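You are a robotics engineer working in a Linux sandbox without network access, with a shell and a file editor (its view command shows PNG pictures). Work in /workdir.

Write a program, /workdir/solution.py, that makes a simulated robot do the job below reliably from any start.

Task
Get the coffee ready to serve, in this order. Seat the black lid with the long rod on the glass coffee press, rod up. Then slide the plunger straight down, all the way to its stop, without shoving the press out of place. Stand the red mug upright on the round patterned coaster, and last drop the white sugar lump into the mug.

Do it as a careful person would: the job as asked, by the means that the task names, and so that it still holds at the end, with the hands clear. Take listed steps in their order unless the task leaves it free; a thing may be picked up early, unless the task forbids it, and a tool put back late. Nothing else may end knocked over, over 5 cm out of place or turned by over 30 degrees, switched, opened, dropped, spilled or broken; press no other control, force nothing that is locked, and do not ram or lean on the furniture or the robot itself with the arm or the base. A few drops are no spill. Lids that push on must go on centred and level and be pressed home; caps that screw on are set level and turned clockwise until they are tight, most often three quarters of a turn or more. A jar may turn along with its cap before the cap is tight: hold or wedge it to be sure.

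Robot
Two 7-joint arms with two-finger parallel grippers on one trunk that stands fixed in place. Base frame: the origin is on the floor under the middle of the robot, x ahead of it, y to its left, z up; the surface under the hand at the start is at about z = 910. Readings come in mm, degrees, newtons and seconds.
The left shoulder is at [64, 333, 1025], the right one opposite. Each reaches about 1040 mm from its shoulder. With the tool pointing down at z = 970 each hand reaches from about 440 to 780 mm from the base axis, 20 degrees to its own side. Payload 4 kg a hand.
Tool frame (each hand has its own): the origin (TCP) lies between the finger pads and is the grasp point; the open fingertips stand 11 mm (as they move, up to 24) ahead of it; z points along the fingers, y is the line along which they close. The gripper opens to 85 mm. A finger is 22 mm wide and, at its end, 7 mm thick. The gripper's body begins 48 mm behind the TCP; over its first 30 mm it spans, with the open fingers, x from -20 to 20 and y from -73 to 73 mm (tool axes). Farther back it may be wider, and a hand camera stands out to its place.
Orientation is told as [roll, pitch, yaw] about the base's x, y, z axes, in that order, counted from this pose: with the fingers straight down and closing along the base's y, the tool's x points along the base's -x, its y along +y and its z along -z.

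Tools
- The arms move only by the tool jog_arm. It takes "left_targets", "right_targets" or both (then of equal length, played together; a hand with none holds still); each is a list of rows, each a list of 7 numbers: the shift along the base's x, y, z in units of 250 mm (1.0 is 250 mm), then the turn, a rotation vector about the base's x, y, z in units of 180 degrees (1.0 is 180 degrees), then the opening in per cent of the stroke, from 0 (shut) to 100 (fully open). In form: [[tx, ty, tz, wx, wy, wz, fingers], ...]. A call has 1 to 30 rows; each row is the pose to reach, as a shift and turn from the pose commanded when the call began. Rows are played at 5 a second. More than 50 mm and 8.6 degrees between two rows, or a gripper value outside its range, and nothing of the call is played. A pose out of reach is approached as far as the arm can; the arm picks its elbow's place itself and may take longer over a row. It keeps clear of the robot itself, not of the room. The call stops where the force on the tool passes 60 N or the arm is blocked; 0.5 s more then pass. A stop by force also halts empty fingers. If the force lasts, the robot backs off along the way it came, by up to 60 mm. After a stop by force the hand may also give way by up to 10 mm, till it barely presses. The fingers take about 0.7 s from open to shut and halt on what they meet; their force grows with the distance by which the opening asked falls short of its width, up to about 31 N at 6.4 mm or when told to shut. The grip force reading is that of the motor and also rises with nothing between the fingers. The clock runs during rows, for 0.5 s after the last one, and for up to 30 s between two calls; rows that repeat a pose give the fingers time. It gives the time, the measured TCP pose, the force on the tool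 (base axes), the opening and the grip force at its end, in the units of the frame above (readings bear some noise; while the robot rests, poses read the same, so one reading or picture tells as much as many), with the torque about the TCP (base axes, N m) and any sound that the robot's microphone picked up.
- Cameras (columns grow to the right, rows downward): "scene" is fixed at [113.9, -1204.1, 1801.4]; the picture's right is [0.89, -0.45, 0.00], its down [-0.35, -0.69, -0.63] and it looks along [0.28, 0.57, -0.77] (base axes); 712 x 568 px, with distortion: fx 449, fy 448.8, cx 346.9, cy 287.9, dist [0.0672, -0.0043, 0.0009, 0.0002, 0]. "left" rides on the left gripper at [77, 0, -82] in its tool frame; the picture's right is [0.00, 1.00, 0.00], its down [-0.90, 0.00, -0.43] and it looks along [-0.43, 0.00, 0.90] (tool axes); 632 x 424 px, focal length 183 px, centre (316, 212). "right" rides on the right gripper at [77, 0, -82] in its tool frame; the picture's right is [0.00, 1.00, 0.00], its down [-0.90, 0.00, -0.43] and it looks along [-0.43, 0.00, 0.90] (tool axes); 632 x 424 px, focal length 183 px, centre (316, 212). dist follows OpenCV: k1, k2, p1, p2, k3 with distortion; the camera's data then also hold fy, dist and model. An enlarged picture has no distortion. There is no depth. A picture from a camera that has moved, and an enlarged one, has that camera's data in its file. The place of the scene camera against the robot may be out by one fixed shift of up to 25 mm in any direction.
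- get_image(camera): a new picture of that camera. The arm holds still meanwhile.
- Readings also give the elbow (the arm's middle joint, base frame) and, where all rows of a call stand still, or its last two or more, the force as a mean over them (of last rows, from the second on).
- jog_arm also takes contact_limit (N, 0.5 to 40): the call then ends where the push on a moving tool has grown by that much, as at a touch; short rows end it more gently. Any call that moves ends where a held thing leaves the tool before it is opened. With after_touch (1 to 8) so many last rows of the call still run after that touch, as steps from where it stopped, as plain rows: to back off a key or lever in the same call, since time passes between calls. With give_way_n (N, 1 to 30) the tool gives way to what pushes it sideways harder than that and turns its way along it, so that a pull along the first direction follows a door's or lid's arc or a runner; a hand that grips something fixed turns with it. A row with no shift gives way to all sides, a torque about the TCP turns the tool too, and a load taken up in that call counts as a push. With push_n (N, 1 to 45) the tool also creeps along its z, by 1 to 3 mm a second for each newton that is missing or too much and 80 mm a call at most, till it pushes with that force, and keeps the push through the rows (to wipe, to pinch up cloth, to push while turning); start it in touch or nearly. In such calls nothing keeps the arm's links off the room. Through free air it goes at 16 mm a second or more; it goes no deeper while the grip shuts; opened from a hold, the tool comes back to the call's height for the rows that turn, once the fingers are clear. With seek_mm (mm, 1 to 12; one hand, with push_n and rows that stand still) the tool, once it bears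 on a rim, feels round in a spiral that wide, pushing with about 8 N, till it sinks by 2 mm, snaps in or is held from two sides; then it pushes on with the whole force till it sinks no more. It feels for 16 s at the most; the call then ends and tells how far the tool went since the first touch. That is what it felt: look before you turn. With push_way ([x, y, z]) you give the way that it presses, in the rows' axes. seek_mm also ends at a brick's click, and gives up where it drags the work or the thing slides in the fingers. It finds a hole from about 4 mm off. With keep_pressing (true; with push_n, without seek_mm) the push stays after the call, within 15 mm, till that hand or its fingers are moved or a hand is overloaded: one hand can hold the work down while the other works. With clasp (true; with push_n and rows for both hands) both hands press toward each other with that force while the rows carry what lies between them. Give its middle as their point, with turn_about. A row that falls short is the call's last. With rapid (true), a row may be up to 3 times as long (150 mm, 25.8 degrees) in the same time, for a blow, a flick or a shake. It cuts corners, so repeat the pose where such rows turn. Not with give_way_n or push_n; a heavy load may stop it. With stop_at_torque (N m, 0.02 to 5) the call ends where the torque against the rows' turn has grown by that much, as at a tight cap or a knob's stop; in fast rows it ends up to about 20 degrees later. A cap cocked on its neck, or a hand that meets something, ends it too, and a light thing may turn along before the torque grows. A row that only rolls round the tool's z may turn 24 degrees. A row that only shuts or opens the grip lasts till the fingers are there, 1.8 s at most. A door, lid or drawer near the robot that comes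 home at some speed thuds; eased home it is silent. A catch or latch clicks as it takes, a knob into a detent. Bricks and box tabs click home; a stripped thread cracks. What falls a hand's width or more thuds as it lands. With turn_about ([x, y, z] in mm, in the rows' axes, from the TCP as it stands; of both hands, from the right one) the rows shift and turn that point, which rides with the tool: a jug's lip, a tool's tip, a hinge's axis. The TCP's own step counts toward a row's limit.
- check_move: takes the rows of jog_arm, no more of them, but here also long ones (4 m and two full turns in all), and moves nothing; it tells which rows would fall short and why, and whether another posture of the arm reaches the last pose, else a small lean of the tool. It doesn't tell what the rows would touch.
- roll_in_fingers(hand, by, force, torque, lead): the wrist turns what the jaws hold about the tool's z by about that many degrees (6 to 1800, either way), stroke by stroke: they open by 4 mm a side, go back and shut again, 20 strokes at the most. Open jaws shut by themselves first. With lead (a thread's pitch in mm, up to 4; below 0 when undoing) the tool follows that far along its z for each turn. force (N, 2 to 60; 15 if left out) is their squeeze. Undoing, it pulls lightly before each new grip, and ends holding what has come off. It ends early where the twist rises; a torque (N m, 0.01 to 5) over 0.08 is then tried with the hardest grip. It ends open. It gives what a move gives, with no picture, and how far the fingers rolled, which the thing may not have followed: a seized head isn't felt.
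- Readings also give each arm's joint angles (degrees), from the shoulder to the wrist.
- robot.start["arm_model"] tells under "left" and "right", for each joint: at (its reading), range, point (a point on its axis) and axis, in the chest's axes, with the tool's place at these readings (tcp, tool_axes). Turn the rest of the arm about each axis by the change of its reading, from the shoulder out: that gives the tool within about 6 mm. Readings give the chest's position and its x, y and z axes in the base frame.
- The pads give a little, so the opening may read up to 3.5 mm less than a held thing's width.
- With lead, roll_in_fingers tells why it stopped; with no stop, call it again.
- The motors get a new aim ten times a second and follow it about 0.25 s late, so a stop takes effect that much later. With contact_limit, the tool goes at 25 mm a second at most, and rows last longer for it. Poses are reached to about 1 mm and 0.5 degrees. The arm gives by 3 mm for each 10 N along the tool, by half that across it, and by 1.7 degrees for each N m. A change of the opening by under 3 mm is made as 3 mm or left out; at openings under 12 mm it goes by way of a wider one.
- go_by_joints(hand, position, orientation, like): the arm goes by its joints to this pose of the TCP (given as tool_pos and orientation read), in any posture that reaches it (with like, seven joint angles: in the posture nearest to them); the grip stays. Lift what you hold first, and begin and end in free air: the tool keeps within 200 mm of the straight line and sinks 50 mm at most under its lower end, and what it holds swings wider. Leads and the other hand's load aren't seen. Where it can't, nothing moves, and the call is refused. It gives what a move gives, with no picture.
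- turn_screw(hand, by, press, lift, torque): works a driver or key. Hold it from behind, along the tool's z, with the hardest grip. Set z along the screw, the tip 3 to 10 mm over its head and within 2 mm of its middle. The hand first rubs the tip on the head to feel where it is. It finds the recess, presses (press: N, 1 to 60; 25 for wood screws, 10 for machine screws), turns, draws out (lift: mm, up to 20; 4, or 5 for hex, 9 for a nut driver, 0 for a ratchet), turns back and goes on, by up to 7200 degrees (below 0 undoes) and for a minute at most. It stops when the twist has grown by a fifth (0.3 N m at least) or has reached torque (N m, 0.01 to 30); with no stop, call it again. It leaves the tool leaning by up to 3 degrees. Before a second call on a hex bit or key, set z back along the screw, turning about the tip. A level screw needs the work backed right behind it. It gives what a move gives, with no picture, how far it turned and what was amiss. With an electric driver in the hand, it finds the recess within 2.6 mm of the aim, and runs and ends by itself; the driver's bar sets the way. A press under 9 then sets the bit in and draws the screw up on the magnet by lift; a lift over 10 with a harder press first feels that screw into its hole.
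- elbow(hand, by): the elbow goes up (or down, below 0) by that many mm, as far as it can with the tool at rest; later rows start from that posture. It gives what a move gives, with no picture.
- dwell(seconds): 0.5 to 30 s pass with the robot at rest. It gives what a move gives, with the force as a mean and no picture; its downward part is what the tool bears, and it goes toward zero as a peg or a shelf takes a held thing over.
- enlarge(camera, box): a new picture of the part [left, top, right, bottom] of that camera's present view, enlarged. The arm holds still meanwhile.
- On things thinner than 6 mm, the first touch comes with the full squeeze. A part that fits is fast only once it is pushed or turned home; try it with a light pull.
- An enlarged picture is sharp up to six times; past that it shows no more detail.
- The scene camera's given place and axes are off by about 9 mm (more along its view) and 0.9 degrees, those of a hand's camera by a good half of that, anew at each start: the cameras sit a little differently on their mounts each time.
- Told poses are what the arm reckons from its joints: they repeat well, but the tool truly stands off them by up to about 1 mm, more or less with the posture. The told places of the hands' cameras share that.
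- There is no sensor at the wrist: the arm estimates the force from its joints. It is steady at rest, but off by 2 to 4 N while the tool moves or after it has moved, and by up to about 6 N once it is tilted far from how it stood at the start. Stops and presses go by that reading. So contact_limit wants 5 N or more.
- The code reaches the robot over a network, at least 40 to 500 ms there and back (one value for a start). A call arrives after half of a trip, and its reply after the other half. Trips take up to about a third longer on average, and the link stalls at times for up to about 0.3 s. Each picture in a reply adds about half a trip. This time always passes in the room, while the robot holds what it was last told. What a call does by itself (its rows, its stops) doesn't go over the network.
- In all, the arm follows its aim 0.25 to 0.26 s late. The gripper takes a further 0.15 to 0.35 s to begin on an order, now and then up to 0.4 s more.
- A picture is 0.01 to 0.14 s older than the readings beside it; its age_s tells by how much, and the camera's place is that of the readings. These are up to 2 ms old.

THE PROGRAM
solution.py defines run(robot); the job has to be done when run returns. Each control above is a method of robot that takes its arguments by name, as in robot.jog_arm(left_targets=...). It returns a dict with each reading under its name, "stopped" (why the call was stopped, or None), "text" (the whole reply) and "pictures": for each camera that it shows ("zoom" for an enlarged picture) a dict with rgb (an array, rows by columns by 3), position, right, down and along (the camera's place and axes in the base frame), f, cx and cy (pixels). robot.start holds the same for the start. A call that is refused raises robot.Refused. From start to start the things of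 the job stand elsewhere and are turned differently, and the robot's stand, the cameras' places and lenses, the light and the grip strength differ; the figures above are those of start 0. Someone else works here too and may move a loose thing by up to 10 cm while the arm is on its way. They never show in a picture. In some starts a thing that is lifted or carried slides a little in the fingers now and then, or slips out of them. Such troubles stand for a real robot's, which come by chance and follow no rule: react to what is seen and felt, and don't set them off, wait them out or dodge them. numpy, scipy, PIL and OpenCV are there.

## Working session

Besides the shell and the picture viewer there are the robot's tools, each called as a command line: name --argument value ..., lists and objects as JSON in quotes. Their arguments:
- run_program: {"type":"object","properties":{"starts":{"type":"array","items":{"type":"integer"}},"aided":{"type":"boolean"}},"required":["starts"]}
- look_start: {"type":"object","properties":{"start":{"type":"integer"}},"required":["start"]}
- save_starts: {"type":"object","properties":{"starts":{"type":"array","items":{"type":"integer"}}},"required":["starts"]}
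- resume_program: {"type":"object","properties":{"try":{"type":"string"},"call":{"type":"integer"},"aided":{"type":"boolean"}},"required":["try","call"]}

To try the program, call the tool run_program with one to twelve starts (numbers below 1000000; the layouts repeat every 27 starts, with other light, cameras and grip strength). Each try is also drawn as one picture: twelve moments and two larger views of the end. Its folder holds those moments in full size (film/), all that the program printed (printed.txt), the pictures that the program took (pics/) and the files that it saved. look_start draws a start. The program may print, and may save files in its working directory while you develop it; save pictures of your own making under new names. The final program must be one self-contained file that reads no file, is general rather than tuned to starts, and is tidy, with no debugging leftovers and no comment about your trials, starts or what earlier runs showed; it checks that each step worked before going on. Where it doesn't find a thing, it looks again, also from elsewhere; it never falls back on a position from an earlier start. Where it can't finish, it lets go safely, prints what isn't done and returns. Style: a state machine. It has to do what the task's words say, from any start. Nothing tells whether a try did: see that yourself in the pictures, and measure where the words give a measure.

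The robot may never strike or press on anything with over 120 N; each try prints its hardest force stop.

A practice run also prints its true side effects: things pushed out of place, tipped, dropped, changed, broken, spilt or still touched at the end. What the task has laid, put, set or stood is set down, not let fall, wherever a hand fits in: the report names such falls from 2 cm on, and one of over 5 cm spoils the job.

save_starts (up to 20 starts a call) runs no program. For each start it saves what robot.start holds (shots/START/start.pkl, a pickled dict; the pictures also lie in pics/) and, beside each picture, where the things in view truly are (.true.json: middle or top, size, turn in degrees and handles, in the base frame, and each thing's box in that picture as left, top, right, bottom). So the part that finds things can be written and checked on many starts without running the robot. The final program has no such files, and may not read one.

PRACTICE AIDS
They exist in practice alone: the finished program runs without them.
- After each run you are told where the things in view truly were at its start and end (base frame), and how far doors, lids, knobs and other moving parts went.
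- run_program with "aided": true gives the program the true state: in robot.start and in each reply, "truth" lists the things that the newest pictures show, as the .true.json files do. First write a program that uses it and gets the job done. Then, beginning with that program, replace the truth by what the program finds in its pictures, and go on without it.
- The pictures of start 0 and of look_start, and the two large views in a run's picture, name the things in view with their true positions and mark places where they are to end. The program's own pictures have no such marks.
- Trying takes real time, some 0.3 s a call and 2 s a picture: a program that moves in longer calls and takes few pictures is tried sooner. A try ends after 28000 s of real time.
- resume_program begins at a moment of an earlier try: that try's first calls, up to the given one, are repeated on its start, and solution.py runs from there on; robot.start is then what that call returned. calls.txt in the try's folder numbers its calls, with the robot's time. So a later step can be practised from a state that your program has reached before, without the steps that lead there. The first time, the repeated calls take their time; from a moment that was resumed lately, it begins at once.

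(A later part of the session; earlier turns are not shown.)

```bash
cd /workdir && cat src/p5.py
```

```text
# ------------------------------------------------------------------ the job

SEATED = COUNTER + PRESS_HEIGHT - LID_SKIRT      # height of the lid's base on the press
MUG_GRIP = 76.0                                  # height of the grip above the mug's base
SCORES = {"lid": (lid_score, 0.3), "press": (press_score, 0.3), "mug": (mug_score, 0.45),
          "coaster": (coaster_score, 0.45), "sugar": (sugar_score, 0.2)}
TOPS = {"lid": 110.0, "press": 150.0, "mug": 90.0, "coaster": 50.0, "sugar": 30.0}

Load = namedtuple("Load", "name home width balls")


def fingertip(heading, tilt, opening):
    """From the TCP to the lowest edge of the fingertips."""
    return tool_axes(heading, tilt) @ [-11, 0, 24 - 13 * (opening / STROKE) ** 2.5]


def rod_grip(tilt):
    """Height of the grip above the lid's base: on the rod, with the knob just over the fingers."""
    return KNOB_MIDDLE - 32 / np.sin(np.radians(tilt))


class Job:
    """The states of the job; each does one step, checks it and returns the next state."""

    def __init__(self, robot):
        self.robot = robot
        self.mount = Mount()
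        self.arm = self.room = self.planner = None
        self.views = []           # recent wide pictures from the hand
        self.leads = {}           # likely places of each thing, from the last survey
        self.places = {}          # measured places
        self.handle = 0.0         # bearing of the mug's handle
        self.sugar_faces = 0.0    # bearing of the lump's faces
        self.press_view = None    # the open press from above
        self.knob_top = None      # set once the lid is on the press
        self.load = None
        self.target = None        # the pose in which the load is to be let go
        self.surveys = 0

    # ---- looking

    def view_of(self, picture):
        return View(picture, self.mount, (self.arm.place, self.arm.axes), self.arm.opening)

    def look(self, picture=None):
        picture = picture or self.robot.get_image(camera=self.arm.side)["pictures"][self.arm.side]
        if len(self.views) < 6:
            self.mount.calibrate(picture)
        view = self.view_of(picture)
        if not self.load and self.mount.quality > 0.5:
            self.room.carve(view)
        self.views.append(view)
        return view

    def zoom(self, view, point, radius):
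        """An enlarged picture of what lies within `radius` mm of a point in a wide view."""
        size = np.array(view.light.shape[::-1])
        half = view.f * radius / np.linalg.norm(point - view.pose()[0])
        half = np.clip(half, size[1] / 12, size[1] / 2) * size / size[1]
        middle = np.clip(view.project(point), half, size - half)
        box = np.r_[middle - half, middle + half].round().astype(int).tolist()
        return self.view_of(self.robot.enlarge(camera=self.arm.side, box=box)["pictures"]["zoom"])

    def look_down(self, place, height):
        """Bring the camera as nearly over a place as is safe, at about this height, and look."""
        self.arm.grip(STROKE) if self.arm.asked < STROKE else None
        options = []
        for back, swing, tilt, rise in product((0, 30, 60, 100, 150, 210, 280), range(-60, 61, 15),
                                               range(15, 66, 10), (0, 60, 120)):
            heading = self.arm.outward(place) + swing
            if -22 < np.degrees(np.arctan2(back, height + rise - COUNTER)) - (tilt - 25) < 25:
                camera = at_height(place, height + rise) - back * unit(heading)
                pose = pose_of(camera - tool_axes(heading, tilt) @ Mount.ORIGIN, heading, tilt)
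                options.append((back / 2 + rise / 4 + abs(swing) / 5 + abs(tilt - 30) / 4, [pose]))
        self.travel(self.choose(options, "look from")[0])
        return self.look()

    def measure(self, name, view, guess):
        """Find a thing exactly in a view from above, up to 130 mm from the guess."""
        score, least = (band_score, 0.4) if name == "press" else SCORES[name]
        grid = Grid(guess, 240, 2)
        scores = score([view], grid) * (grid.distance(guess) < 130)
        for place in peaks(scores, grid, least):
            place = getattr(self, "measure_" + name)(view, place)
            if place is not None:
                self.places[name] = at_height(place, COUNTER)
                self.leads.pop(name, None)
                self.room.clear(place, {"lid": 66, "sugar": 25}.get(name, 58))
                return True
        return False

    def lid_brim(self, view, guess):
        """The middle of the lid's brim in space, from its place and size in an enlarged view."""
        close = self.zoom(view, guess, 80)
        fits = [fit_circle(close, close.light, guess + UP * dz, LID_RADIUS, 8, 0.12, True)
                for dz in (-15, 0, 15)]
        best = max(fits, key=lambda fit: fit.support)
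        return best.centre if best.support > 0.5 else None

    def measure_lid(self, view, place):
        return self.lid_brim(view, at_height(place, COUNTER + LID_BRIM))

    def measure_press(self, view, place):
        band = at_height(place, COUNTER + BAND_TOP)
        close = self.zoom(view, band, 70)
        fit = fit_circle(close, np.log(close.light + 0.15), band, BAND_RADIUS, 5, 0.25)
        if fit.support < 0.65:
            return None
        self.press_view = view
        return fit.centre

    def measure_mug(self, view, place):
        fit = fit_circle(view, view.red, at_height(place, COUNTER + MUG_HEIGHT), MUG_BORE, 5)
        if fit.support < 0.5:
            return None
        views = [v for v in self.views[-2:] if v is view or self.shows_mug(v, fit.centre)]
        self.handle, clarity = handle_bearing(views, fit.centre)
        if clarity < 0.15:
            return None
        self.room.clear(fit.centre + 62 * unit(self.handle), 30)
        return fit.centre

    @staticmethod
    def shows_mug(view, place):
        grid = Grid(place, 100, 2)
        return np.nanmax(mug_score([view], grid)[grid.distance(place) < 8]) > 0.5

    def measure_coaster(self, view, place):
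        grid = Grid(place, 30, 0.5)
        pink = np.nan_to_num(view.plan(view.red - view.yellow, grid, COUNTER + COASTER_HEIGHT))
        for _ in range(6):
            heart = pink * (grid.distance(place) < 16)
            weight = (heart - 0.5 * heart.max()).clip(0) + 1e-9
            place = np.tensordot(weight, grid.xy) / weight.sum()
        return place

    def measure_sugar(self, view, place):
        top = at_height(place, COUNTER + SUGAR_HEIGHT)
        square = fit_square(self.zoom(view, top, 45), place, top[2], 12)
        self.sugar_faces = square.bearing
        return square.centre if square.contrast > 0.08 else None

    def survey(self):
        """Look along the counter from several places and note where each thing may be."""
        first = len(self.views) if self.surveys else 0
        spots = self.room.spots(self.surveys)
        self.surveys += 1
        if apart(spots[-1], self.arm.place) < apart(spots[0], self.arm.place):
            spots = spots[::-1]
        for spot in spots:
            self.look_down(spot, COUNTER + 400)
            self.room.find_edge()
        grid = Grid(spots.mean(0), 690, 3)
        self.leads = {}
        for name, (score, least) in SCORES.items():
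            scores = score(self.views[first:], grid) * self.room.work_area(grid)
            self.leads[name] = peaks(scores, grid, least)

    def locate(self, name):
        """Go and look at a thing from above; search the counter anew if it is not there."""
        for _ in range(3):
            guesses = [self.places[name]] if name in self.places else []
            for guess in guesses + self.leads.get(name, []):
                if any(apart(guess, place) < 45 for other, place in self.places.items()
                       if other != name):
                    continue
                if self.measure(name, self.look_down(guess, COUNTER + TOPS[name] + 200), guess):
                    return self.places[name]
            self.places.pop(name, None)
            self.survey()
        raise Setback(f"the {name} is not to be seen")

    # ---- moving

    def posts(self, *left_out):
        """The things of the job as upright cylinders for the arm to keep away from."""
        shapes = {"lid": [(52, 42), (14, KNOB_TOP)], "mug": [(42, MUG_HEIGHT + COASTER_HEIGHT)],
                  "press": [(50, PRESS_HEIGHT)]}
        if self.knob_top:
            shapes["press"] = [(52, PRESS_HEIGHT + 20), (14, self.knob_top - COUNTER)]
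            del shapes["lid"]
        posts = []
        for name, parts in shapes.items():
            known = [self.places[name]] if name in self.places else self.leads.get(name, [])[:1]
            if known and name not in left_out and not (self.load and self.load.name == name):
                posts += [Post(known[0], radius, COUNTER + top) for radius, top in parts]
                if name == "mug" and name in self.places:
                    posts.append(Post(known[0] + 60 * unit(self.handle), 20, COUNTER + 85))
        return posts

    def balls(self, opening=None):
        balls = hand_balls(self.arm.opening if opening is None else opening)
        return np.concatenate([balls, self.load.balls]) if self.load else balls

    def choose(self, options, purpose, *left_out, opening=None):
        _, poses = self.planner.choose(options, self.posts(*left_out), self.balls(opening))
        if poses is None:
            raise Setback(f"there is no safe pose to {purpose}")
        return poses

    def travel(self, goal, *left_out):
        """Go through free air, in short pieces so that the arm keeps its planned posture."""
        route = self.planner.route(self.arm.pose, goal, self.posts(*left_out), self.balls())
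        for start, end in zip(route, route[1:]):
            pieces = int(np.ceil(np.linalg.norm((end - start) * [1, 1, 1, 5, 5]) / 200))
            for pose in np.linspace(start, end, pieces + 1)[1:]:
                self.arm.move(pose, step=22.0 if self.load else 36.0)
                self.feel_load()
                self.arm.arrange(pose)
        self.arm.settle(goal)
        self.feel_load()

    def feel_load(self):
        if self.load and self.arm.opening < 0.6 * self.load.width:
            raise Setback(f"the {self.load.name} has slipped out of the fingers")

    def take(self, name, pose, width, balls, lift):
        """Lower the open fingers around a thing, shut them and lift it."""
        self.arm.move(raised(pose, min(self.arm.place[2] - pose[2], 40)))
        if self.arm.lower(pose, 8) and self.arm.place[2] > pose[2] + 3:
            raise Setback(f"the fingers met something on their way down to the {name}")
        self.arm.settle(pose)
        if not width - 4.5 < self.arm.grip(0) < width + 4:
            raise Setback(f"the fingers shut to {self.arm.opening:.0f} mm, not on the {name}")
        balls = np.array(balls, float).reshape(-1, 4)
        balls[:, :3] = (balls[:, :3] - self.arm.place) @ self.arm.axes
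        self.load = Load(name, pose, width, balls)
        self.arm.move(raised(pose, lift), step=12.0, rests=2)
        self.feel_load()

    def let_go(self, rise=60.0):
        """Open the fingers clear of what they hold and draw them straight up."""
        if self.arm.asked < 1:
            self.arm.grip(min(STROKE, self.arm.opening + 25))
        self.load = None
        self.arm.move(raised(self.arm.pose, rise), step=15.0)

    def set_down(self, pose):
        """Lower the load until it stands; returns how far above the expected pose that was."""
        for _ in range(3):
            if not self.arm.lower(raised(pose, -5), 7) or self.arm.place[2] < pose[2] + 3:
                break
        self.feel_load()
        return self.arm.place[2] - pose[2]

    def recover(self):
        """After a setback: put back what is held, open the fingers and rise."""
        if self.load and self.arm.opening > 0.6 * self.load.width:
            self.arm.move(raised(self.arm.pose, 30))
            self.travel(raised(self.load.home, 40))
            self.set_down(self.load.home)
        self.let_go()

    # ---- states

    def get_ready(self):
        """See on which side the things stand, and bring that side's hand over the counter."""
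        grid = Grid(self.robot.start["chest position"], 1200, 4)
        scene, seen = self.robot.start["pictures"]["scene"], []
        for _ in range(3):
            views = [View(scene)]
            seen = [place for score in (mug_score, coaster_score) for place in
                    peaks(score(views, grid) * (grid.xy[..., 0] > 150), grid, 0.7, 1)]
            if seen:
                break
            scene = self.robot.get_image(camera="scene")["pictures"]["scene"]
        if not seen:
            raise Setback("the scene camera shows neither the mug nor the coaster")
        sides = ["left", "right"] if seen[0][1] > 0 else ["right", "left"]
        arm, idle = (Arm(self.robot, side) for side in sides)
        self.arm, self.room = arm, Room(arm.shoulder, [arm.shoulder, arm.place, idle.place])
        self.planner = Planner(arm, self.room)
        self.look(self.robot.start["pictures"][arm.side])

        idle.jog(np.array([300, 200 * idle.sign, 1220]), idle.axes, step=45.0)
        outward = arm.outward(np.mean([p for p in seen if apart(p, seen[0]) < 700], 0))
        home = pose_of(at_height(arm.shoulder + 400 * unit(outward), COUNTER + 315), outward, 25)
        arm.jog(home[:3], turn(UP * (outward - arm.outward(arm.place))) @ arm.axes, step=40.0)
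        arm.arrange(home)
        for tilt in (25, 45):
            arm.settle(pose_of(home[:3], outward, tilt))
            self.look()
        for view in self.views:
            self.room.carve(view)
        self.room.find_edge()
        self.survey()
        return self.pick_lid

    def plan_carry(self, pairs, *left_out):
        """Choose a grip and a release of the same tilt from (tilt's cost, grips, releases)."""
        plans = []
        for cost, grips, releases, opening, width in pairs:
            posts = self.posts(*left_out)
            first, grip = self.planner.choose(grips, posts, hand_balls(opening))
            second, release = self.planner.choose(releases, posts, hand_balls(opening))
            plans.append((cost + first + second, grip, release))
        cost, grip, release = min(plans, key=lambda plan: plan[0])
        return (grip[0], release[0]) if np.isfinite(cost) else (None, None)

    def headings(self, place, z, tilt, rises, keep=lambda heading: True):
        """Options for the TCP over a place, turned either way from straight outward."""
        outward = self.arm.outward(place)
        return [(abs(swing) / 6, [pose_of(at_height(place, z + rise), outward + swing, tilt)
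                                  for rise in rises])
                for swing in range(-80, 81, 5) if keep(outward + swing)]

    def pick_lid(self):
        """Measure the press from the very pose that will seat the lid, then take the knob."""
        self.knob_top = None
        for name in ("lid", "press"):
            self.locate(name)
        for _ in range(4):
            lid, press = self.places["lid"], self.places["press"]
            grip, self.target = self.plan_carry(
                [(abs(tilt - 35), self.headings(lid, COUNTER + rod_grip(tilt), tilt, (0, 100)),
                  self.headings(press, SEATED + rod_grip(tilt), tilt, (0, 80)), STROKE, ROD_WIDTH)
                 for tilt in range(30, 61, 5)], "lid")
            if grip is None:
                raise Setback("there is no safe way to carry the lid to the press")
            if self.still_there("press", self.target) and self.still_there("lid", raised(grip, 100)):
                break
        else:
            raise Setback("the lid and the press do not stay in their places")
        grip[:2] = self.places["lid"][:2]
        self.arm.settle(raised(grip, 85))
        disc = [[*(self.places["lid"] + 28 * unit(a) + 25 * UP), 25] for a in range(0, 360, 60)]
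        self.take("lid", grip, ROD_WIDTH, disc, 30)
        return self.seat_lid

    def still_there(self, name, pose):
        """Measure a thing anew from a pose over it; tells whether it has kept its place."""
        before = self.places[name]
        self.travel(pose)
        if self.measure(name, self.look(), before):
            return apart(self.places[name], before) < 10
        self.locate(name)
        return False

    def press_unmoved(self, view, brim):
        """The lid hides the glass, but the dark handle beside it must be where it was."""
        press, z, camera = self.places["press"], COUNTER + BAND_TOP, view.pose()[0]
        grid = Grid(press, 104, 1)
        before, now = (v.plan(darkness(v), grid, z) for v in (self.press_view, view))
        shade = LID_RADIUS * (camera[2] - z) / (camera[2] - brim[2]) + 5
        ring = np.isfinite(before + now) & (grid.distance(press) < 104)
        ring &= grid.distance(view.on_plane(view.project(brim), z)) > shade
        before, now = (np.uint8(ring & (plan > 0.6)) for plan in (before, now))
        near_before, near_now = (cv2.dilate(m, np.ones((9, 9))) for m in (before, now))
        changed = (before > near_now).sum() + (now > near_before).sum()
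        return changed < 60 + 0.25 * (before.sum() + now.sum())

    def try_seat(self, brim, opening):
        """Lower the hanging lid, upright, into an opening; False if it catches on the rim.

        It comes down in stages because each stage takes out the error of the one before.
        """
        rod = (brim - self.arm.place) @ self.arm.axes
        foot = rod * (1 + LID_BRIM / np.linalg.norm(rod))
        heading, tilt = self.target[3], np.degrees(np.arctan2(-foot[0], foot[2]))
        on_rim = pose_of(opening - tool_axes(heading, tilt) @ foot, heading, tilt)
        for height in (16, 10, 5):
            self.arm.move(raised(on_rim, height), step=5.0, rests=3)
        free = self.arm.force[2]
        self.arm.move(raised(on_rim, -6), step=3.0, rests=3, contact_limit=20)
        if self.arm.force[2] > free + 2.5:
            return False
        self.arm.lower(raised(on_rim, -LID_SKIRT - 3), 12)
        return True

    def seat_lid(self):
        rim = at_height(self.places["press"], COUNTER + PRESS_HEIGHT)
        seat = at_height(rim, SEATED + LID_BRIM)
        self.travel(raised(self.target, 35))
        for nudge in ([0, 0, 0], *(1.8 * unit(np.array([0, 180, 120, 300, 240, 60])))):
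            view = self.look()
            brim = self.lid_brim(view, self.arm.place - (rod_grip(self.target[4]) - LID_BRIM) * UP)
            if brim is None:
                raise Setback("the lid is not seen hanging from the fingers")
            if not self.press_unmoved(view, brim):
                raise Setback("the press no longer stands where it was measured")
            if self.try_seat(brim, rim + nudge):
                brim = self.lid_brim(self.look(), seat)
                if brim is not None and brim[2] < seat[2] + 6 and apart(brim, seat) < 5:
                    self.knob_top = SEATED + KNOB_TOP
                    self.let_go(35)
                    return self.plunge
            self.arm.move(raised(self.arm.pose, 30), step=8.0, rests=2)
            self.feel_load()
        raise Setback("the lid does not go into the glass")

    def plunge(self):
        """Push the knob straight down with the shut fingertips until it stops."""
        press = self.places["press"]
        brim = self.lid_brim(self.look(), at_height(press, SEATED + LID_BRIM))
        if brim is None or brim[2] > SEATED + LID_BRIM + 6:
            raise Setback("the lid does not sit on the press")
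        heading, tilt = self.target[3:]
        stop = at_height(brim, SEATED + KNOB_TOP - PLUNGER_TRAVEL)
        pose = pose_of(stop - fingertip(heading, tilt, 0), heading, tilt)
        self.arm.settle(raised(pose, PLUNGER_TRAVEL + 14))
        self.arm.grip(0)
        self.arm.lower(raised(pose, 12), 30)
        for force in (20, 30, 40):
            felt = self.arm.lower(raised(pose, -14), force)
            if felt and abs(self.arm.place[2] - pose[2]) < 6:
                break
        else:
            raise Setback("the plunger's stop was not felt where it should be")
        self.knob_top = stop[2]
        self.arm.move(raised(pose, 60), step=15.0)
        self.arm.grip(STROKE)
        del self.places["lid"]
        return self.pick_mug

    def pick_mug(self):
        coaster = self.locate("coaster")
        self.locate("mug")
        for _ in range(4):
            mug, handle = self.places["mug"], self.handle

            def clear_of_handle(tilt):
                behind = 135 + 0.4 * (tilt - 20) if tilt <= 60 else 181
                return lambda heading: not 50 < abs(wrap(handle - heading)) < behind

            grip, self.target = self.plan_carry(
                [(abs(tilt - 35) / 2,
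                  self.headings(mug, COUNTER + MUG_GRIP, tilt, (0, 70), clear_of_handle(tilt)),
                  self.headings(coaster, COUNTER + COASTER_HEIGHT + MUG_GRIP, tilt, (0, 50)),
                  STROKE, 2 * MUG_RADIUS) for tilt in range(20, 77, 4)], "mug")
            if grip is None:
                raise Setback("there is no safe way to carry the mug to the coaster")
            self.travel(raised(grip, 70))
            if not self.measure("mug", self.look(), mug):
                self.locate("mug")
            elif apart(self.places["mug"], mug) < 10 and abs(wrap(self.handle - handle)) < 10:
                break
        else:
            raise Setback("the mug does not stay in its place")
        mug = self.places["mug"]
        grip[:2] = mug[:2]
        self.arm.settle(raised(grip, 50))
        body = [[*(mug + 45 * UP), 48], [*(mug + 58 * unit(self.handle) + 48 * UP), 28]]
        self.take("mug", grip, 2 * MUG_RADIUS, body, 28)
        return self.place_mug

    def place_mug(self):
        self.travel(raised(self.target, 22))
        view = self.look()
        rim = fit_circle(view, view.red, self.arm.place + (MUG_HEIGHT - MUG_GRIP) * UP,
                         MUG_BORE, 8, any_height=True)
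        pose = self.target.copy()
        if rim.support > 0.4:
            pose[:2] += (self.arm.place - rim.centre)[:2]
        self.arm.settle(raised(pose, 15))
        self.set_down(pose)
        self.places["mug"] = self.places["coaster"].copy()
        self.let_go(55)
        if not self.measure("mug", self.look(), self.places["mug"]):
            raise Setback("the mug is not seen upright on the coaster")
        if apart(self.places["mug"], self.places["coaster"]) > 10:
            raise Setback("the mug stands off the middle of the coaster")
        return self.pick_sugar

    def pick_sugar(self):
        self.locate("sugar")
        for _ in range(4):
            sugar, options = self.places["sugar"], []
            outward = self.arm.outward(sugar)
            for quarter, skew, tilt in product(range(4), range(-15, 16, 5), range(5, 61, 5)):
                swing = wrap(self.sugar_faces + 90 * quarter + skew - outward)
                if abs(swing) <= 100:
                    pose = self.pinch(sugar, outward + swing, tilt)
                    options.append((abs(swing) / 8 + abs(skew) + abs(tilt - 15) / 2,
                                    [pose, raised(pose, 70)]))
            grip = self.choose(options, "pick up the sugar", opening=42)[0]
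            self.arm.grip(42)
            self.travel(raised(grip, 70))
            if not self.measure("sugar", self.look(), sugar):
                self.locate("sugar")
            elif apart(self.places["sugar"], sugar) < 8:
                break
        else:
            raise Setback("the sugar does not stay in its place")
        grip = self.pinch(self.places["sugar"], *grip[3:])
        self.arm.settle(raised(grip, 30))
        self.take("sugar", grip, SUGAR_WIDTH, [], 30)
        return self.drop_sugar

    @staticmethod
    def pinch(sugar, heading, tilt):
        """The pose in which the pads, just clear of the counter, cover most of the lump."""
        slope = np.tan(np.radians(tilt))
        ahead = (min(22 * np.cos(np.radians(tilt)), 8 / slope) - 8 * slope) / 2
        edge = sugar - ahead * unit(heading) + 2 * UP
        return pose_of(edge - fingertip(heading, tilt, SUGAR_WIDTH), heading, tilt)

    def drop_sugar(self):
        rim = COUNTER + COASTER_HEIGHT + MUG_HEIGHT
        for _ in range(3):
            mug, options = self.places["mug"], []
            for swing, tilt in product(range(-60, 61, 10), range(10, 71, 5)):
                heading = self.arm.outward(mug) + swing
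                depth = 28 * np.cos(np.radians(tilt))
                edge = at_height(mug, rim - depth) + (tilt / 4 - 10) * unit(heading)
                pose = pose_of(edge - fingertip(heading, tilt, SUGAR_WIDTH), heading, tilt)
                options.append((abs(swing) / 6 + tilt / 2, [pose, raised(pose, depth + 40)]))
            inside, over = self.choose(options, "reach into the mug", "mug")
            self.travel(over)
            if not self.measure("mug", self.look(), mug):
                raise Setback("the mug is not below the sugar")
            if apart(self.places["mug"], mug) < 5:
                break
        self.arm.lower(inside, 7)
        self.feel_load()
        self.arm.grip(SUGAR_WIDTH + 12)
        self.let_go(over[2] - inside[2])
        return self.check

    def check(self):
        view = self.look_down(self.places["mug"], COUNTER + 290)
        self.zoom(view, at_height(self.places["mug"], COUNTER + 30), 45)
        return None


def run(robot):
    job = Job(robot)
    state, setbacks = job.get_ready, 0
    again = {"seat_lid": "pick_lid", "place_mug": "pick_mug", "drop_sugar": "pick_sugar"}
    while state:
        try:
            state = state()
        except Setback as setback:
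            print(f"{state.__name__}: {setback}")
            setbacks += 1
            try:
                job.recover()
            except Setback as e:
                print("recover", e)
            if setbacks > 3 or state.__name__ == "get_ready":
                print("Not done")
                return
            state = getattr(job, again.get(state.__name__, state.__name__))
    print("Done")
```

```bash
cd /workdir && cat src/p3.py src/p4.py
```

```text
# ------------------------------------------------------------------ finding things
# A *_score function rates every cell of a grid from 0 to 1 as the place of that thing.

def darkness(view):
    return ramp(view.light, 0.55, 0.35) * ramp(view.red, 0.4, 0.25)


def mug_colour(view):
    return ramp(view.red, 0.1, 0.25) * ramp(view.yellow - 0.45 * view.red, 0.06, 0.0)


def over_views(scores):
    """Mean over the views that show a cell, a little lower where few of them do."""
    return np.nansum(scores, 0) / (np.isfinite(scores).sum(0) + 0.05 * len(scores))


def bare_in_any(views, grid, z=COUNTER):
    return np.max([np.nan_to_num(view.plan(view.bare, grid, z)) for view in views], 0)


def lid_score(views, grid):
    z, scores = COUNTER + LID_BRIM, []
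    for view in views:
        dark = view.plan(darkness(view), grid, z)
        halo = grid.ring_mean(view.plan(view.bare, grid, z), 58, 68)
        scores.append(ramp(grid.ring_mean(dark, 0, 45), 0.5, 0.95) * ramp(halo, 0.2, 0.7)
                      * ramp(grid.ring_mean(dark, 56, 72), 0.55, 0.2))
    return over_views(scores)


def press_score(views, grid):
    """The glass looks different from every side, but it always hides a round patch."""
    bare = bare_in_any(views, grid)
    grey = over_views([grid.ring_mean(view.plan(ramp(view.red, 0.25, 0.12), grid, z), 0, 36)
                       for view in views for z in (COUNTER + 15, COUNTER + 60)])
    low = grid.ring_mean(bare_in_any(views, grid, COUNTER + 120), 0, 44)
    hugged = grid.ring_mean(bare, 53, 59) - 3 * grid.ring_mean(bare, 0, 46)
    return ramp(hugged, 0.1, 0.7) * ramp(grey, 0.5, 0.8) * ramp(low, 0.4, 0.1)


def band_score(views, grid):
    """From nearly overhead the press shows as a black band within pale glass."""
    scores = []
    for view in views:
        black = view.plan(ramp(view.light, 0.35, 0.15), grid, COUNTER + BAND_TOP)
        band = grid.ring_mean(black, 42, 47) - grid.ring_mean(black, 49, 55)
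        scores.append(ramp(band, 0.1, 0.5) * ramp(grid.ring_mean(black, 0, 40), 0.3, 0.6))
    return over_views(scores)


def mug_score(views, grid):
    z, scores = COUNTER + MUG_HEIGHT, []
    for view in views:
        red = cv2.dilate(mug_colour(view), np.ones((3, 3)))
        pale = ramp(view.red, 0.25, 0.12) * ramp(view.light, 0.12, 0.25)
        rim = grid.ring_mean(view.plan(red, grid, z), 36, 42)
        inside = grid.ring_mean(view.plan(pale, grid, z), 0, 32)
        halo = grid.ring_mean(view.plan(view.bare, grid, z), 50, 80)
        scores.append(ramp(rim, 0.3, 0.9) * ramp(inside, 0.6, 0.95) * ramp(halo, 0.02, 0.25))
    return over_views(scores)


def coaster_score(views, grid):
    """A flower: a pink heart within orange petals within a pale border."""
    z, scores = COUNTER + COASTER_HEIGHT, []
    for view in views:
        red, yellow = view.plan(view.red, grid, z), view.plan(view.yellow, grid, z)
        heart = grid.ring_mean(red - yellow, 0, 9) - grid.ring_mean(red - yellow, 16, 25)
        petals = grid.ring_mean(red + yellow, 14, 25) - grid.ring_mean(red + yellow, 38, 44)
        halo = grid.ring_mean(view.plan(view.bare, grid, z), 56, 68)
        scores.append(ramp(heart, 0.02, 0.2) * ramp(petals, 0.05, 0.3) * ramp(halo, 0.1, 0.6))
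    return over_views(scores)


def sugar_score(views, grid):
    """A small pale spot within its own shade."""
    z, scores = COUNTER + SUGAR_HEIGHT, []
    for view in views:
        light = view.plan(np.log(view.light + 0.05), grid, z)
        spot = grid.ring_mean(light, 0, 7) - grid.ring_mean(light, 10, 14)
        other = np.maximum(darkness(view), ramp(np.abs(view.red) + np.abs(view.yellow), 0.1, 0.2))
        clean = ramp(grid.ring_mean(view.plan(other, grid, z), 0, 16), 0.15, 0.04)
        scores.append(ramp(spot, 0.0, 0.15) * clean)
    return over_views(scores) * ramp(grid.ring_mean(bare_in_any(views, grid), 16, 26), 0.5, 0.8)


def peaks(score, grid, least, count=3):
    """The best places of a score map, best first and well apart."""
    score, places = np.nan_to_num(score), []
    while len(places) < count and score.max() >= least:
        near = grid.distance(grid.xy[np.unravel_index(score.argmax(), score.shape)])
        top = (near < 15) & (score > 0.9 * score.max())
        places.append(grid.xy[top].mean(0))
        score = np.where(near < 60, 0, score)
    return places


Circle = namedtuple("Circle", "centre support")


def fit_circle(view, image, centre, radius, reach, rise=0.08, any_height=False):
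    """Fit a level circle across which `image` rises outward, within `reach` mm of a guess.

    Its height is kept as guessed unless `any_height` asks for it from the apparent size.
    The support is the share of the circle's unhidden part that lies on such an edge.
    """
    spokes = unit(np.arange(0.0, 360.0, 3.0))
    image = np.where(view.covered, np.nan, image).astype(np.float32)
    guess = np.array(centre, float)
    free = [1, 1, any_height]

    def outline(shift):
        uv = view.project(guess + shift * free + radius * spokes)
        outward = view.project(guess + shift * free + (radius + 1) * spokes) - uv
        scale = np.linalg.norm(outward, axis=1)
        return uv, outward / scale[:, None], scale

    def gaps(shift):
        uv, normals, scale = outline(shift)
        return ((found - uv) * normals).sum(1) / scale * (size > rise)

    shift = np.zeros(3)
    for width in (reach, reach / 2, 1.5, 1.0):
        uv, normals, scale = outline(shift)
        found, size = rising_edges(image, uv, normals, max(1.5, round(width * np.median(scale))))
        shift = least_squares(lambda s: np.r_[gaps(s), s / 100], shift,
                              loss="cauchy", f_scale=max(0.3, width / 5)).x
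    seen = np.isfinite(sample(image, uv[None])[0]).sum()
    on_edge = ((size > rise) & (np.abs(gaps(shift)) < 1.0)).sum()
    return Circle(guess + shift * free, on_edge / max(seen, 0.4 * len(spokes)))


def handle_bearing(views, mug):
    """The way that the handle points from the mug's axis."""
    bearings = np.arange(-180.0, 180.0, 2.0)
    loop = np.array([[52, 74], [60, 73], [68, 68], [73, 58], [74, 48], [73, 38], [68, 26]])
    points = at_height(mug, COUNTER) + unit(bearings)[:, None] * loop[:, :1] + UP * loop[:, 1:]
    aside = 13 * unit(bearings + 90)[:, None]
    scores = []
    for view in views:
        red = np.where(view.covered, np.nan, mug_colour(view)).astype(np.float32)
        on, left, right = (sample(red, view.project(points + k * aside)) for k in (0, 1, -1))
        scores.append(np.nan_to_num(on - (left + right) / 2).mean(1))
    score = ndimage.gaussian_filter1d(np.mean(scores, 0), 1.5, mode="wrap")
    return bearings[score.argmax()], score.max()


Square = namedtuple("Square", "centre bearing contrast")


def fit_square(view, place, z, reach):
    """The sugar lump's top: the square whose weakest sides still show the clearest edges."""
    grid = Grid(place, reach + 14, 0.5)
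    light = view.plan(np.log(view.light + 0.05), grid, z)
    light = np.where(np.isfinite(light), light, np.median(np.log(view.light + 0.05)))
    stamp = Grid((0, 0), 13, 0.5).xy
    best = Square(None, 0.0, 0.0)
    for angle in np.arange(0.0, 90.0, 4.0):
        sides = []
        for side in angle + np.arange(4) * 90:
            out, along = stamp @ unit(side)[:2] - SUGAR_WIDTH / 2, stamp @ unit(side + 90)[:2]
            kernel = -out * np.exp(-(out / 0.8) ** 2) * ramp(np.abs(along), 7, 6)
            kernel = np.where(kernel > 0, kernel / kernel.clip(0).sum(),
                              kernel / (-kernel).clip(0).sum())
            sides.append(np.abs(cv2.filter2D(light, -1, kernel)))
        score = np.sqrt(np.sqrt(np.prod(sides, 0))) * (grid.distance(place) < reach)
        if score.max() > best.contrast:
            cell = np.unravel_index(score.argmax(), score.shape)
            best = Square(at_height(grid.xy[cell], z), angle, score.max())
    return best


# ------------------------------------------------------------------ free space

Post = namedtuple("Post", "place radius top")


class Room:
    """How high the clutter may stand in each cell, from where bare counter was seen past it."""

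    LEVELS = COUNTER + np.arange(0.0, 461.0, 10.0)

    def __init__(self, shoulder, start_places):
        self.grid = Grid(shoulder, 1150, 10)
        self.shoulder, self.start_places = shoulder, np.array(start_places)[:, :2]
        self.heights = np.full(self.grid.xy.shape[:2], np.inf)
        self.edge = None
        self.open_air = np.zeros(self.heights.shape, bool)
        self.field = None

    def carve(self, view):
        for z in self.LEVELS[self.LEVELS < view.pose()[0][2] - 60]:
            free = view.plan(view.bare, self.grid, z) > 0.5
            self.heights[free] = np.minimum(self.heights[free], z)
        self.field = None

    def clear(self, place, radius):
        """Take a thing of the job off the map; such things are kept as posts instead."""
        self.heights[self.grid.distance(place) < radius] = COUNTER
        self.field = None

    def find_edge(self):
        """Mark the air before the counter's front edge, and beside it where the arms began."""
        top = self.grid.xy[(self.heights == COUNTER) & (self.grid.distance(self.shoulder) < 1000)]
        ways, offsets = unit(np.arange(0.0, 360.0))[:, :2], np.arange(50.0, 600.0, 2.5)
        counts = np.array([np.histogram(top @ way, offsets)[0] for way in ways], float)
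        steps = ndimage.gaussian_filter1d(counts, 4, order=1)
        way, offset = np.unravel_index(steps.argmax(), steps.shape)
        inward, front = ways[way], offsets[offset]
        strip = top[np.abs(top @ inward - front - 70) < 50]
        if len(strip) < 100:
            raise Setback("the counter is not in view")
        along = np.array([-inward[1], inward[0]])
        along *= np.sign((strip.mean(0) - self.shoulder[:2]) @ along)
        end = np.percentile(strip @ along, 1)
        beside = (self.grid.xy @ along < end + 20)
        beside &= self.grid.xy @ inward < (self.start_places @ inward).max() + 90
        self.open_air = (self.grid.xy @ inward < front + 20) | beside
        begin = front * inward + max(end + 120, self.shoulder[:2] @ along) * along
        self.edge = begin, along, inward
        self.field = None

    def work_area(self, grid):
        """Weights from 0 to 1 for the cells of a grid: on the counter's front part, in reach."""
        begin, _, inward = self.edge
        depth = (grid.xy - begin) @ inward
        return (depth > -10) * ramp(depth, 540, 380) * (grid.distance(self.shoulder) < 1070)

    def spots(self, round_):
        """Places along the counter to look down on; other ones in each round."""
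        begin, along, inward = self.edge
        steps = np.array([0, 230, 460]) + (0, 110, 40)[round_ % 3]
        return begin + np.outer(steps, along) + (150, 230, 70)[round_ % 3] * inward

    def gaps(self, points, posts):
        """Distance from each point to the clutter and the posts; the counter does not count."""
        if self.field is None:
            heights = np.where(self.open_air, COUNTER, self.heights)
            solid = heights[..., None] > np.maximum(self.LEVELS, COUNTER + 25)
            self.field = np.float32(ndimage.distance_transform_edt(~solid) * self.grid.cell)
        cells = (points - at_height(self.grid.corner, COUNTER)) / self.grid.cell
        gaps = ndimage.map_coordinates(self.field, np.moveaxis(cells, -1, 0), order=1,
                                       mode="nearest")
        for place, radius, top in posts:
            aside = np.linalg.norm(points[..., :2] - place[:2], axis=-1) - radius
            gaps = np.minimum(gaps, np.hypot(aside.clip(0), (points[..., 2] - top).clip(0)))
        return gaps


# ------------------------------------------------------------------ the arm

def hand_balls(opening):
    """Balls [x, y, z, radius] in the tool frame that cover the gripper, camera and wrist."""
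    half = opening / 2
    paired = [[0, half + 4, 8, 13], [0, half + 8, -14, 15], [0, 0.55 * half + 30, -42, 21],
              [0, 0.2 * half + 44, -66, 21], [0, 22, -105, 42], [45, 18, -140, 38]]
    single = [[0, 0, -78, 32], [77, 0, -82, 26], [-45, 0, -110, 18],
              [0, 0, -155, 50], [0, 0, -205, 50], [0, 0, -255, 50]]
    return np.concatenate([paired, np.array(paired) * [1, -1, 1, 1], single])


def roll_bend_roll(axes, first_small):
    """Angles about z, y and z that give these axes, with one of the two rolls within 90."""
    first, last = bearing(axes[..., :, 2]), 180 - bearing(axes[..., 2, :])
    bend = np.degrees(np.arccos(axes[..., 2, 2].clip(-1, 1)))
    flip = np.abs(wrap(first if first_small else last)) > 90
    return wrap(first + 180 * flip), np.where(flip, -bend, bend), wrap(last + 180 * flip)


class Arm:
    """One arm: its readings, its least twisted posture for a pose, and its moves."""

    SWIVELS = np.radians(np.arange(-48.0, 49.0, 4.0))[:, None]

    def __init__(self, robot, side):
        self.robot, self.side = robot, side
        self.sign = 1 if side == "left" else -1
        self.shoulder = np.array(robot.start["chest position"]) + [64, 333 * self.sign, 0]
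        self.reply = robot.start
        self.asked = STROKE

    def reading(self, name):
        return np.array(self.reply[f"{self.side}_{name}"], float)

    @property
    def place(self):
        return self.reading("tool_pos")

    @property
    def axes(self):
        angles = self.reading("orientation")
        return Rotation.from_euler("xyz", angles, degrees=True).as_matrix() @ FINGERS_DOWN

    @property
    def pose(self):
        x, y, z = self.axes.T
        return pose_of(self.place, bearing(np.cross(UP, y)), np.degrees(np.arctan2(x[2], -z[2])))

    @property
    def opening(self):
        return float(self.reading("grip_width"))

    @property
    def force(self):
        return self.reading("wrist_force")

    def outward(self, place):
        return bearing(np.asarray(place)[..., :2] - self.shoulder[:2])

    def postures(self, poses):
        """Joint angles, elbows, wrists and a measure of strain (infinite if out of reach)."""
        axes = tool_axes(poses[:, 3], poses[:, 4])
        wrist = poses[:, :3] - HAND * axes[..., 2]
        span = (wrist - self.shoulder)[:, None]
        length = np.linalg.norm(span, axis=-1, keepdims=True)
        line, aside = span / length, unit(bearing(span) + 90)
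        bulge = np.cos(self.SWIVELS) * np.cross(line, aside) + np.sin(self.SWIVELS) * aside
        along = (UPPER_ARM ** 2 + length ** 2 - FOREARM ** 2) / (2 * length)
        elbow = along * line + np.sqrt((UPPER_ARM ** 2 - along ** 2).clip(1)) * bulge
        hinge = np.cross(bulge, line)
        upper, fore = (np.stack([np.cross(hinge, z), hinge, z], -1)
                       for z in (elbow / UPPER_ARM, (span - elbow) / FOREARM))
        j1, j2, j3 = roll_bend_roll(upper, first_small=False)
        j4 = np.degrees(np.arccos((upper[..., 2] * fore[..., 2]).sum(-1).clip(-1, 1)))
        j5, j6, j7 = roll_bend_roll(fore.swapaxes(-1, -2) @ (axes[:, None] * [-1, -1, 1]), True)
        best = np.arange(len(poses)), (j3 ** 2 + j5 ** 2).argmin(1)
        s = self.sign
        joints = np.stack([-s * j1, j2, s * j3, j4, s * j5, j6, s * j7], -1)[best]

        length = length.ravel()
        ahead = (span[:, 0] * unit(self.outward(poses))).sum(1)
        strain = (length - 690).clip(0) + (290 - length).clip(0) + (130 - ahead).clip(0) / 2
        strain += (np.abs(joints[:, 5]) - 100).clip(0) + (joints[:, [2, 4]] ** 2).sum(1) / 300
        strain[(length > 727) | (length < 258) | (ahead < 60) | (np.abs(joints[:, 5]) > 112)] = np.inf
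        return joints, self.shoulder + elbow[best], wrist, strain

    def jog(self, place, axes, step=25.0, rests=1, **guard):
        """Move along a straight line, easing in and out. Returns why it stopped, if it did."""
        while True:
            shift = place - self.place
            spin = Rotation.from_matrix(axes @ self.axes.T).as_rotvec(degrees=True)
            needed = 1.6 * max(np.linalg.norm(shift) / step, np.linalg.norm(spin) / 7, 0.1)
            count = int(min(np.ceil(needed), 30 - rests))
            shares = (1 - np.cos(np.pi * np.arange(1, count + 1) / count)) / 2
            shares = np.append(shares, np.ones(rests)) * min(1.0, count / needed)
            rows = [[*(share * shift / 250), *(share * spin / 180), 100 * self.asked / STROKE]
                    for share in shares]
            self.reply = self.robot.jog_arm(**{f"{self.side}_targets": np.array(rows).tolist()},
                                            **guard)
            moved = np.linalg.norm(shift) - np.linalg.norm(place - self.place)
            if self.reply["stopped"] or count >= needed or moved < 10:
                return self.reply["stopped"]

    def move(self, pose, **how):
        stopped = self.jog(pose[:3], tool_axes(pose[3], pose[4]), **how)
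        if stopped:
            raise Setback(f"a move was stopped: {stopped}")

    def settle(self, pose):
        """Move to a pose and take out what is left of the error."""
        self.move(pose, step=12.0, rests=2)
        if np.linalg.norm(self.place - pose[:3]) > 0.8:
            self.move(pose, rests=2)

    def lower(self, pose, force):
        """Move slowly toward a pose, until the tool meets `force`; tells whether it did."""
        return bool(self.jog(pose[:3], tool_axes(pose[3], pose[4]), step=8.0, contact_limit=force))

    def grip(self, opening):
        self.asked = opening
        self.jog(self.place, self.axes, rests=4)
        return self.opening

    def arrange(self, pose):
        """Go to a nearby pose by the joints if the arm has drifted from its planned posture."""
        joints = self.postures(pose[None])[0][0]
        if np.abs(joints - self.reading("joint angles")).max() > 10:
            angles = Rotation.from_matrix(tool_axes(pose[3], pose[4]) @ FINGERS_DOWN.T)
            self.reply = self.robot.go_by_joints(
                hand=self.side, position=pose[:3].tolist(), like=joints.tolist(),
                orientation=angles.as_euler("xyz", degrees=True).tolist())
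            if self.reply["stopped"]:
                raise Setback(f"a move was stopped: {self.reply['stopped']}")


class Planner:
    """Rates poses and routes by the arm's strain and its distance from everything around."""

    def __init__(self, arm, room):
        self.arm, self.room = arm, room

    def rate(self, poses, posts, balls):
        """The cost of each pose, and the least gap that the arm and its load keep there."""
        _, elbow, wrist, strain = self.arm.postures(poses)
        axes = tool_axes(poses[:, 3], poses[:, 4])
        hand = poses[:, None, :3] + balls[:, :3] @ axes.swapaxes(1, 2)
        fore = np.linspace(wrist, elbow, 6, axis=1)
        upper = np.linspace(elbow, self.arm.shoulder, 8, axis=1)[:, 1:6]
        radii = np.r_[balls[:, 3], 50, 50, 50, 50, 55, 72, 65, 58, 55, 55, 55]
        gaps = self.room.gaps(np.concatenate([hand, fore, upper], 1), posts) - radii
        crowding = ((45 - gaps).clip(0) ** 2).sum(1) / 60 + 20 * (10 - gaps).clip(0).sum(1)
        return strain + crowding, gaps.min(1)

    def choose(self, options, posts, balls):
        """The cheapest of (cost, poses) options with its whole cost; (inf, None) if none is safe."""
        if not options:
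            return np.inf, None
        poses = np.array([poses for _, poses in options])
        cost, gap = (v.reshape(poses.shape[:2]) for v in self.rate(poses.reshape(-1, 5), posts, balls))
        total = np.where(gap.min(1) > 0, [own for own, _ in options] + cost.mean(1), np.inf)
        return (total.min(), poses[total.argmin()]) if np.isfinite(total.min()) else (np.inf, None)

    def route(self, start, goal, posts, balls):
        """Waypoints to the goal: straight, or raised and drawn in toward the shoulder."""
        start, goal = start.copy(), goal.copy()
        for pose in (start, goal):
            outward = self.arm.outward(pose)
            pose[3] = outward + wrap(pose[3] - outward)
        routes = [np.linspace(start, goal, 4)]
        for early, late, rise, pull in product((0, 0.3, 0.6), (0.7, 1), (0, 60, 130, 220),
                                               (0, 70, 140, 220)):
            vias = start + np.outer([early, late], goal - start)
            vias[:, 2] = max(start[2], goal[2]) + rise
            vias[:, :3] -= pull * unit(self.arm.outward(vias))
            routes.append(np.array([start, *vias, goal]))
        routes = np.array(routes)
        poses = np.linspace(routes[:, :-1], routes[:, 1:], 12, axis=2)
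        cost, gap = (v.reshape(poses.shape[:3]) for v in self.rate(poses.reshape(-1, 5), posts, balls))
        lengths = np.linalg.norm(np.diff(routes, axis=1) * [1, 1, 1, 2, 2], axis=2)
        total = ((40 + cost.clip(0, 1e6).mean(2)) * (lengths + 1)).sum(1)
        ends = min(0, gap[0, 0, 0], gap[0, -1, -1])
        total[gap.min((1, 2)) < ends - 8] = np.inf
        cost[:, 0, 0] = 0
        total[~np.isfinite(cost).all((1, 2))] = np.inf
        if not np.isfinite(total.min()):
            raise Setback("there is no clear way for the arm")
        return routes[total.argmin()] if total.argmin() else np.array([start, goal])
```

```bash
cd /workdir && cat dev/harness.py dev/lib.py dev/ed.py dev/build.sh dev/lg.sh dev/exp_seat.py
```

```text
# ---- dev harness (not part of the final program)
import pickle as _pk, time as _tm, traceback as _tb
_run = run
def run(robot):
    L = open('log.txt', 'w'); REC = []; T = {}; J = [None]; now = [0]
    def log(*a): print(f'{now[0]:.0f}', *a, file=L, flush=True)
    np.set_printoptions(precision=1, suppress=True, linewidth=200)
    NM = {'cafetiere lid': ('lid', 0), 'cafetiere': ('press', 24.5), 'mug': ('mug', 19.5), 'coaster': ('coaster', 0), 'sugar lump': ('sugar', 0), 'cafetiere plunger': ('rod', 0)}
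    def tr(r):
        for t in r.get('truth', []) or []:
            if t['name'] in NM:
                k, off = NM[t['name']]; p = np.array(t['centre']) - off * unit(float(t.get('yaw', 0)))
                if k in T and np.linalg.norm(p - T[k]) > 2 and not (J[0] and J[0].load and J[0].load.name in (k, 'lid')): log('TRUTH moved', k, T[k], '->', p)
                T[k] = p; T[k + '_yaw'] = t.get('yaw')
    tr(robot.start)
    class P:
        Refused = robot.Refused; start = robot.start
        def __getattr__(s, n):
            def f(**k):
                r = getattr(robot, n)(**k); tr(r); now[0] = r.get('time_s', now[0])
                if J[0] and J[0].arm and n in ('jog_arm', 'go_by_joints'):
                    h = J[0].arm.side
                    log('   ', n[:3], np.array(r[h + '_tool_pos']), 'F', np.array(r[h + '_wrist_force']).round(), 'w', r[h + '_grip_width'], 'q', np.array(r[h + '_joint angles']).round().astype(int), k.get('contact_limit', ''), r['stopped'] or '', *[l for l in r['text'].split('\n') if 'sound' in l or 'heard' in l])
                return r
            return f
    def wrapm(cls, n, after):
        o = getattr(cls, n)
        def f(s, *a, **k):
            if cls is Job: J[0] = s
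            if after is None: log('==', n)
            r = o(s, *a, **k)
            if after: after(s, r, *a)
            return r
        f.__name__ = n; setattr(cls, n, f)
    for n in 'get_ready pick_lid seat_lid plunge pick_mug place_mug pick_sugar drop_sugar check recover'.split(): wrapm(Job, n, None)
    def rec(s, v, pic):
        REC.append(dict(pic=dict(pic), tool=v.tool, w=s.arm.opening, T=dict(T), load=s.load and s.load.name, mount=s.mount.offset.copy(), t=now[0])); log('pic', len(REC) - 1, s.arm.pose, f'f{pic["f"]:.0f}', f'q{s.mount.quality:.2f}')
    wrapm(Job, 'view_of', rec)
    wrapm(Job, 'measure', lambda s, r, n, v, g: log('measure', n, r, s.places.get(n), 'err', (s.places[n] - T[n])[:2] if r and n in T else None))
    wrapm(Job, 'survey', lambda s, r: log('leads', {k: [(p.round().tolist(), round(apart(p, T[k])) if k in T else None) for p in v] for k, v in s.leads.items()}))
    wrapm(Job, 'lid_brim', lambda s, r, v, g: log('brim', r, 'err', None if r is None or 'lid' not in T else r - T['lid'] + [0, 0, 3], 'lid-press', T['lid'] - T['press'] if 'press' in T and 'lid' in T else None))
    wrapm(Planner, 'route', lambda s, r, *a: log('route', *r))
    oi = Setback.__init__
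    def si(s, *a): oi(s, *a); log('SETBACK', *a)
    Setback.__init__ = si
    try: _run(P())
    except Exception: log(_tb.format_exc()); print('CRASH', _tb.format_exc()[-300:])
    log('cpu', _tm.process_time())
    for r in REC: r['pic']['rgb'] = cv2.imencode('.png', r['pic']['rgb'])[1]
    _pk.dump(dict(rec=REC, side=J[0].arm and J[0].arm.side, room=J[0].room and (J[0].room.heights, J[0].room.open_air, J[0].room.grid.corner)), open('rec.pkl', 'wb'))
import sys,time,pickle,json,glob; sys.path.insert(0,'dev')
from mont import mont
for _f in sorted(glob.glob('/workdir/src/p*.py')): exec(compile(open(_f).read(),_f,'exec'))
np.set_printoptions(precision=2,suppress=True,linewidth=200)
def body(t,off): return np.array(t['centre'])-off*unit(t['yaw'])
def posof(T):
    o={}
    for k,n,off in(('lid','cafetiere lid',0),('press','cafetiere',24.5),('mug','mug',19.5),('coaster','coaster',0),('sugar','sugar lump',0)):
        if T.get(n): o[k]=body(T[n],off); o[k+'_yaw']=T[n]['yaw']
    return o
def scenes(rng=range(40)):
    for s in rng:
        d=pickle.load(open(f'shots/{s}/start.pkl','rb'))
        T={t['name']:t for t in json.load(open(f'shots/{s}/pics/000_scene.true.json'))['things']}
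        yield s,View(d['pictures']['scene']),posof(T)
def surveys(verbose=False):
    for r in sorted(glob.glob('runs/006_*')):
        d=pickle.load(open(r+'/rec.pkl','rb')); m=Mount(); V={}
        for c in d['rec']:
            if c['f']<200 and c['tag']!='shut':
                m.calibrate(c); q=m.quality
                if verbose and c['tag'] in('hub','press','coaster'): print(r,c['tag'],m.offset,round(q,2))
        for c in d['rec']: V[c['tag']]=View(c,m,(c['p'],c['R']),c['w'])
        yield r[9:],V,posof(d['T'])
def show(v):
    im=v.picture['rgb'][...,::-1].copy()
    im[v.bare>0]=im[v.bare>0]*[.7,1,.7]; im[v.covered]=im[v.covered]*.6+[90,0,0]
    return im
def ev(s,g,p,tol):
    d=g.distance(p); 
    if np.isnan(s[d<tol]).all(): t=np.nan
    else: t=np.nanmax(s[d<tol])
    s=np.nan_to_num(s); f=np.where(d>70,s,0); i=np.unravel_index(f.argmax(),f.shape)
    return f"{t:.2f}/{f.max():.2f}"+(f"@{g.xy[i].astype(int).tolist()}".replace(' ','') if f.max()>.6*t else '')
def recs(run):
    d=pickle.load(open(glob.glob(f'runs/{run}*')[0]+'/rec.pkl','rb')); m=Mount()
    if d['rec']: m.offset=d['rec'][-1]['mount']; m.quality=1
    for r in d['rec']: r['pic']['rgb']=cv2.imdecode(r['pic']['rgb'],1)
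    d['view']=lambda i:View(d['rec'][i]['pic'],m,d['rec'][i]['tool'],d['rec'][i]['w']); d['mount']=m
    return d
def roomimg(h,air,corner,T=None):
    x=np.where(np.isfinite(h),np.clip((h-910)/460,0,1),1); im=cv2.applyColorMap((x*255).astype('u1'),cv2.COLORMAP_JET); im[~np.isfinite(h)]=0; im[air]=im[air]//3+150
    im=cv2.resize(im,None,fx=4,fy=4,interpolation=0)
    for k in('lid','mug','press','coaster','sugar'):
        if T and k in T: p=((T[k][:2]-corner)/10*4+2).astype(int); cv2.circle(im,(p[1],p[0]),4 if k=='sugar' else 18,(255,255,255),1)
    im=im[400:]; im=im[:,:560] if corner[1]<-1150 else im[:,320:720]
    return np.ascontiguousarray(im[::-1,::-1])
def sub(f,a,b,n=1):
    f='/workdir/src/'+f+'.py'; s=open(f).read(); assert s.count(a)==n,(f,a,s.count(a)); open(f,'w').write(s.replace(a,b))
def between(f,a,b,new):
    f='/workdir/src/'+f+'.py'; s=open(f).read(); i=s.index(a); j=s.index(b,i) if b else len(s); open(f,'w').write(s[:i]+new+s[j:])
#!/bin/bash
cd /workdir; cat src/p*.py > solution.py; for f in "$@"; do cat dev/$f.py >> solution.py; done; python3 -c "import ast;ast.parse(open('solution.py').read())" && wc -l solution.py
#!/bin/bash
# short log of a run
for d in /workdir/runs/$1*; do echo "## $d"; grep -v -E "^[0-9]+ +(jog|go_)|^[0-9]+ (pic|route)" $d/log.txt | cut -c1-${2:-200}; done

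def _seat(self):
    arm=self.arm; rim=at_height(self.places['press'],1075); h=self.target[3]; u=unit(h); v=unit(h+90)
    self.travel(raised(self.target,35))
    out=open('exp.txt','w')
    def truth():
        r=self.robot.get_image(camera=arm.side); T={t['name']:t for t in r['truth']}
        return r['pictures'][arm.side],T
    for a,b in [(0,0),(0,0),(.8,0),(-.8,0),(0,.8),(0,-.8),(1.5,0),(-1.5,0),(0,1.5),(0,-1.5),(0,0)]:
        pic,T=truth(); view=self.look(pic)
        slid=T['cafetiere plunger']['now'] if 'cafetiere plunger' in T else None
        brim=self.lid_brim(view,arm.place-(rod_grip(self.target[4])-17.5-(slid or 0))*UP)
        if brim is None: print('no brim',file=out); break
        L=np.linalg.norm(brim-arm.place); un=self.press_unmoved(view,brim)
        low=arm.lower; arm.lower=lambda *a: None
        ok=self.try_seat(brim,rim+a*u+b*v); arm.lower=low
        F=arm.force
        pic,T=truth()
        print(a,b,ok,un,'L+s',round(L+slid-rod_grip(self.target[4])+17.5,1),'lid',T['cafetiere lid']['centre'],T['cafetiere lid']['tilt'],'press',T.get('cafetiere',{}).get('centre'),'slid',T.get('cafetiere plunger',{}).get('now'),'F',F,file=out,flush=True)
        arm.move(raised(arm.pose,30),step=8,rests=2)
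    self.arm.lower(raised(self.arm.pose,-40),10)
    return None
Job.seat_lid=_seat
```

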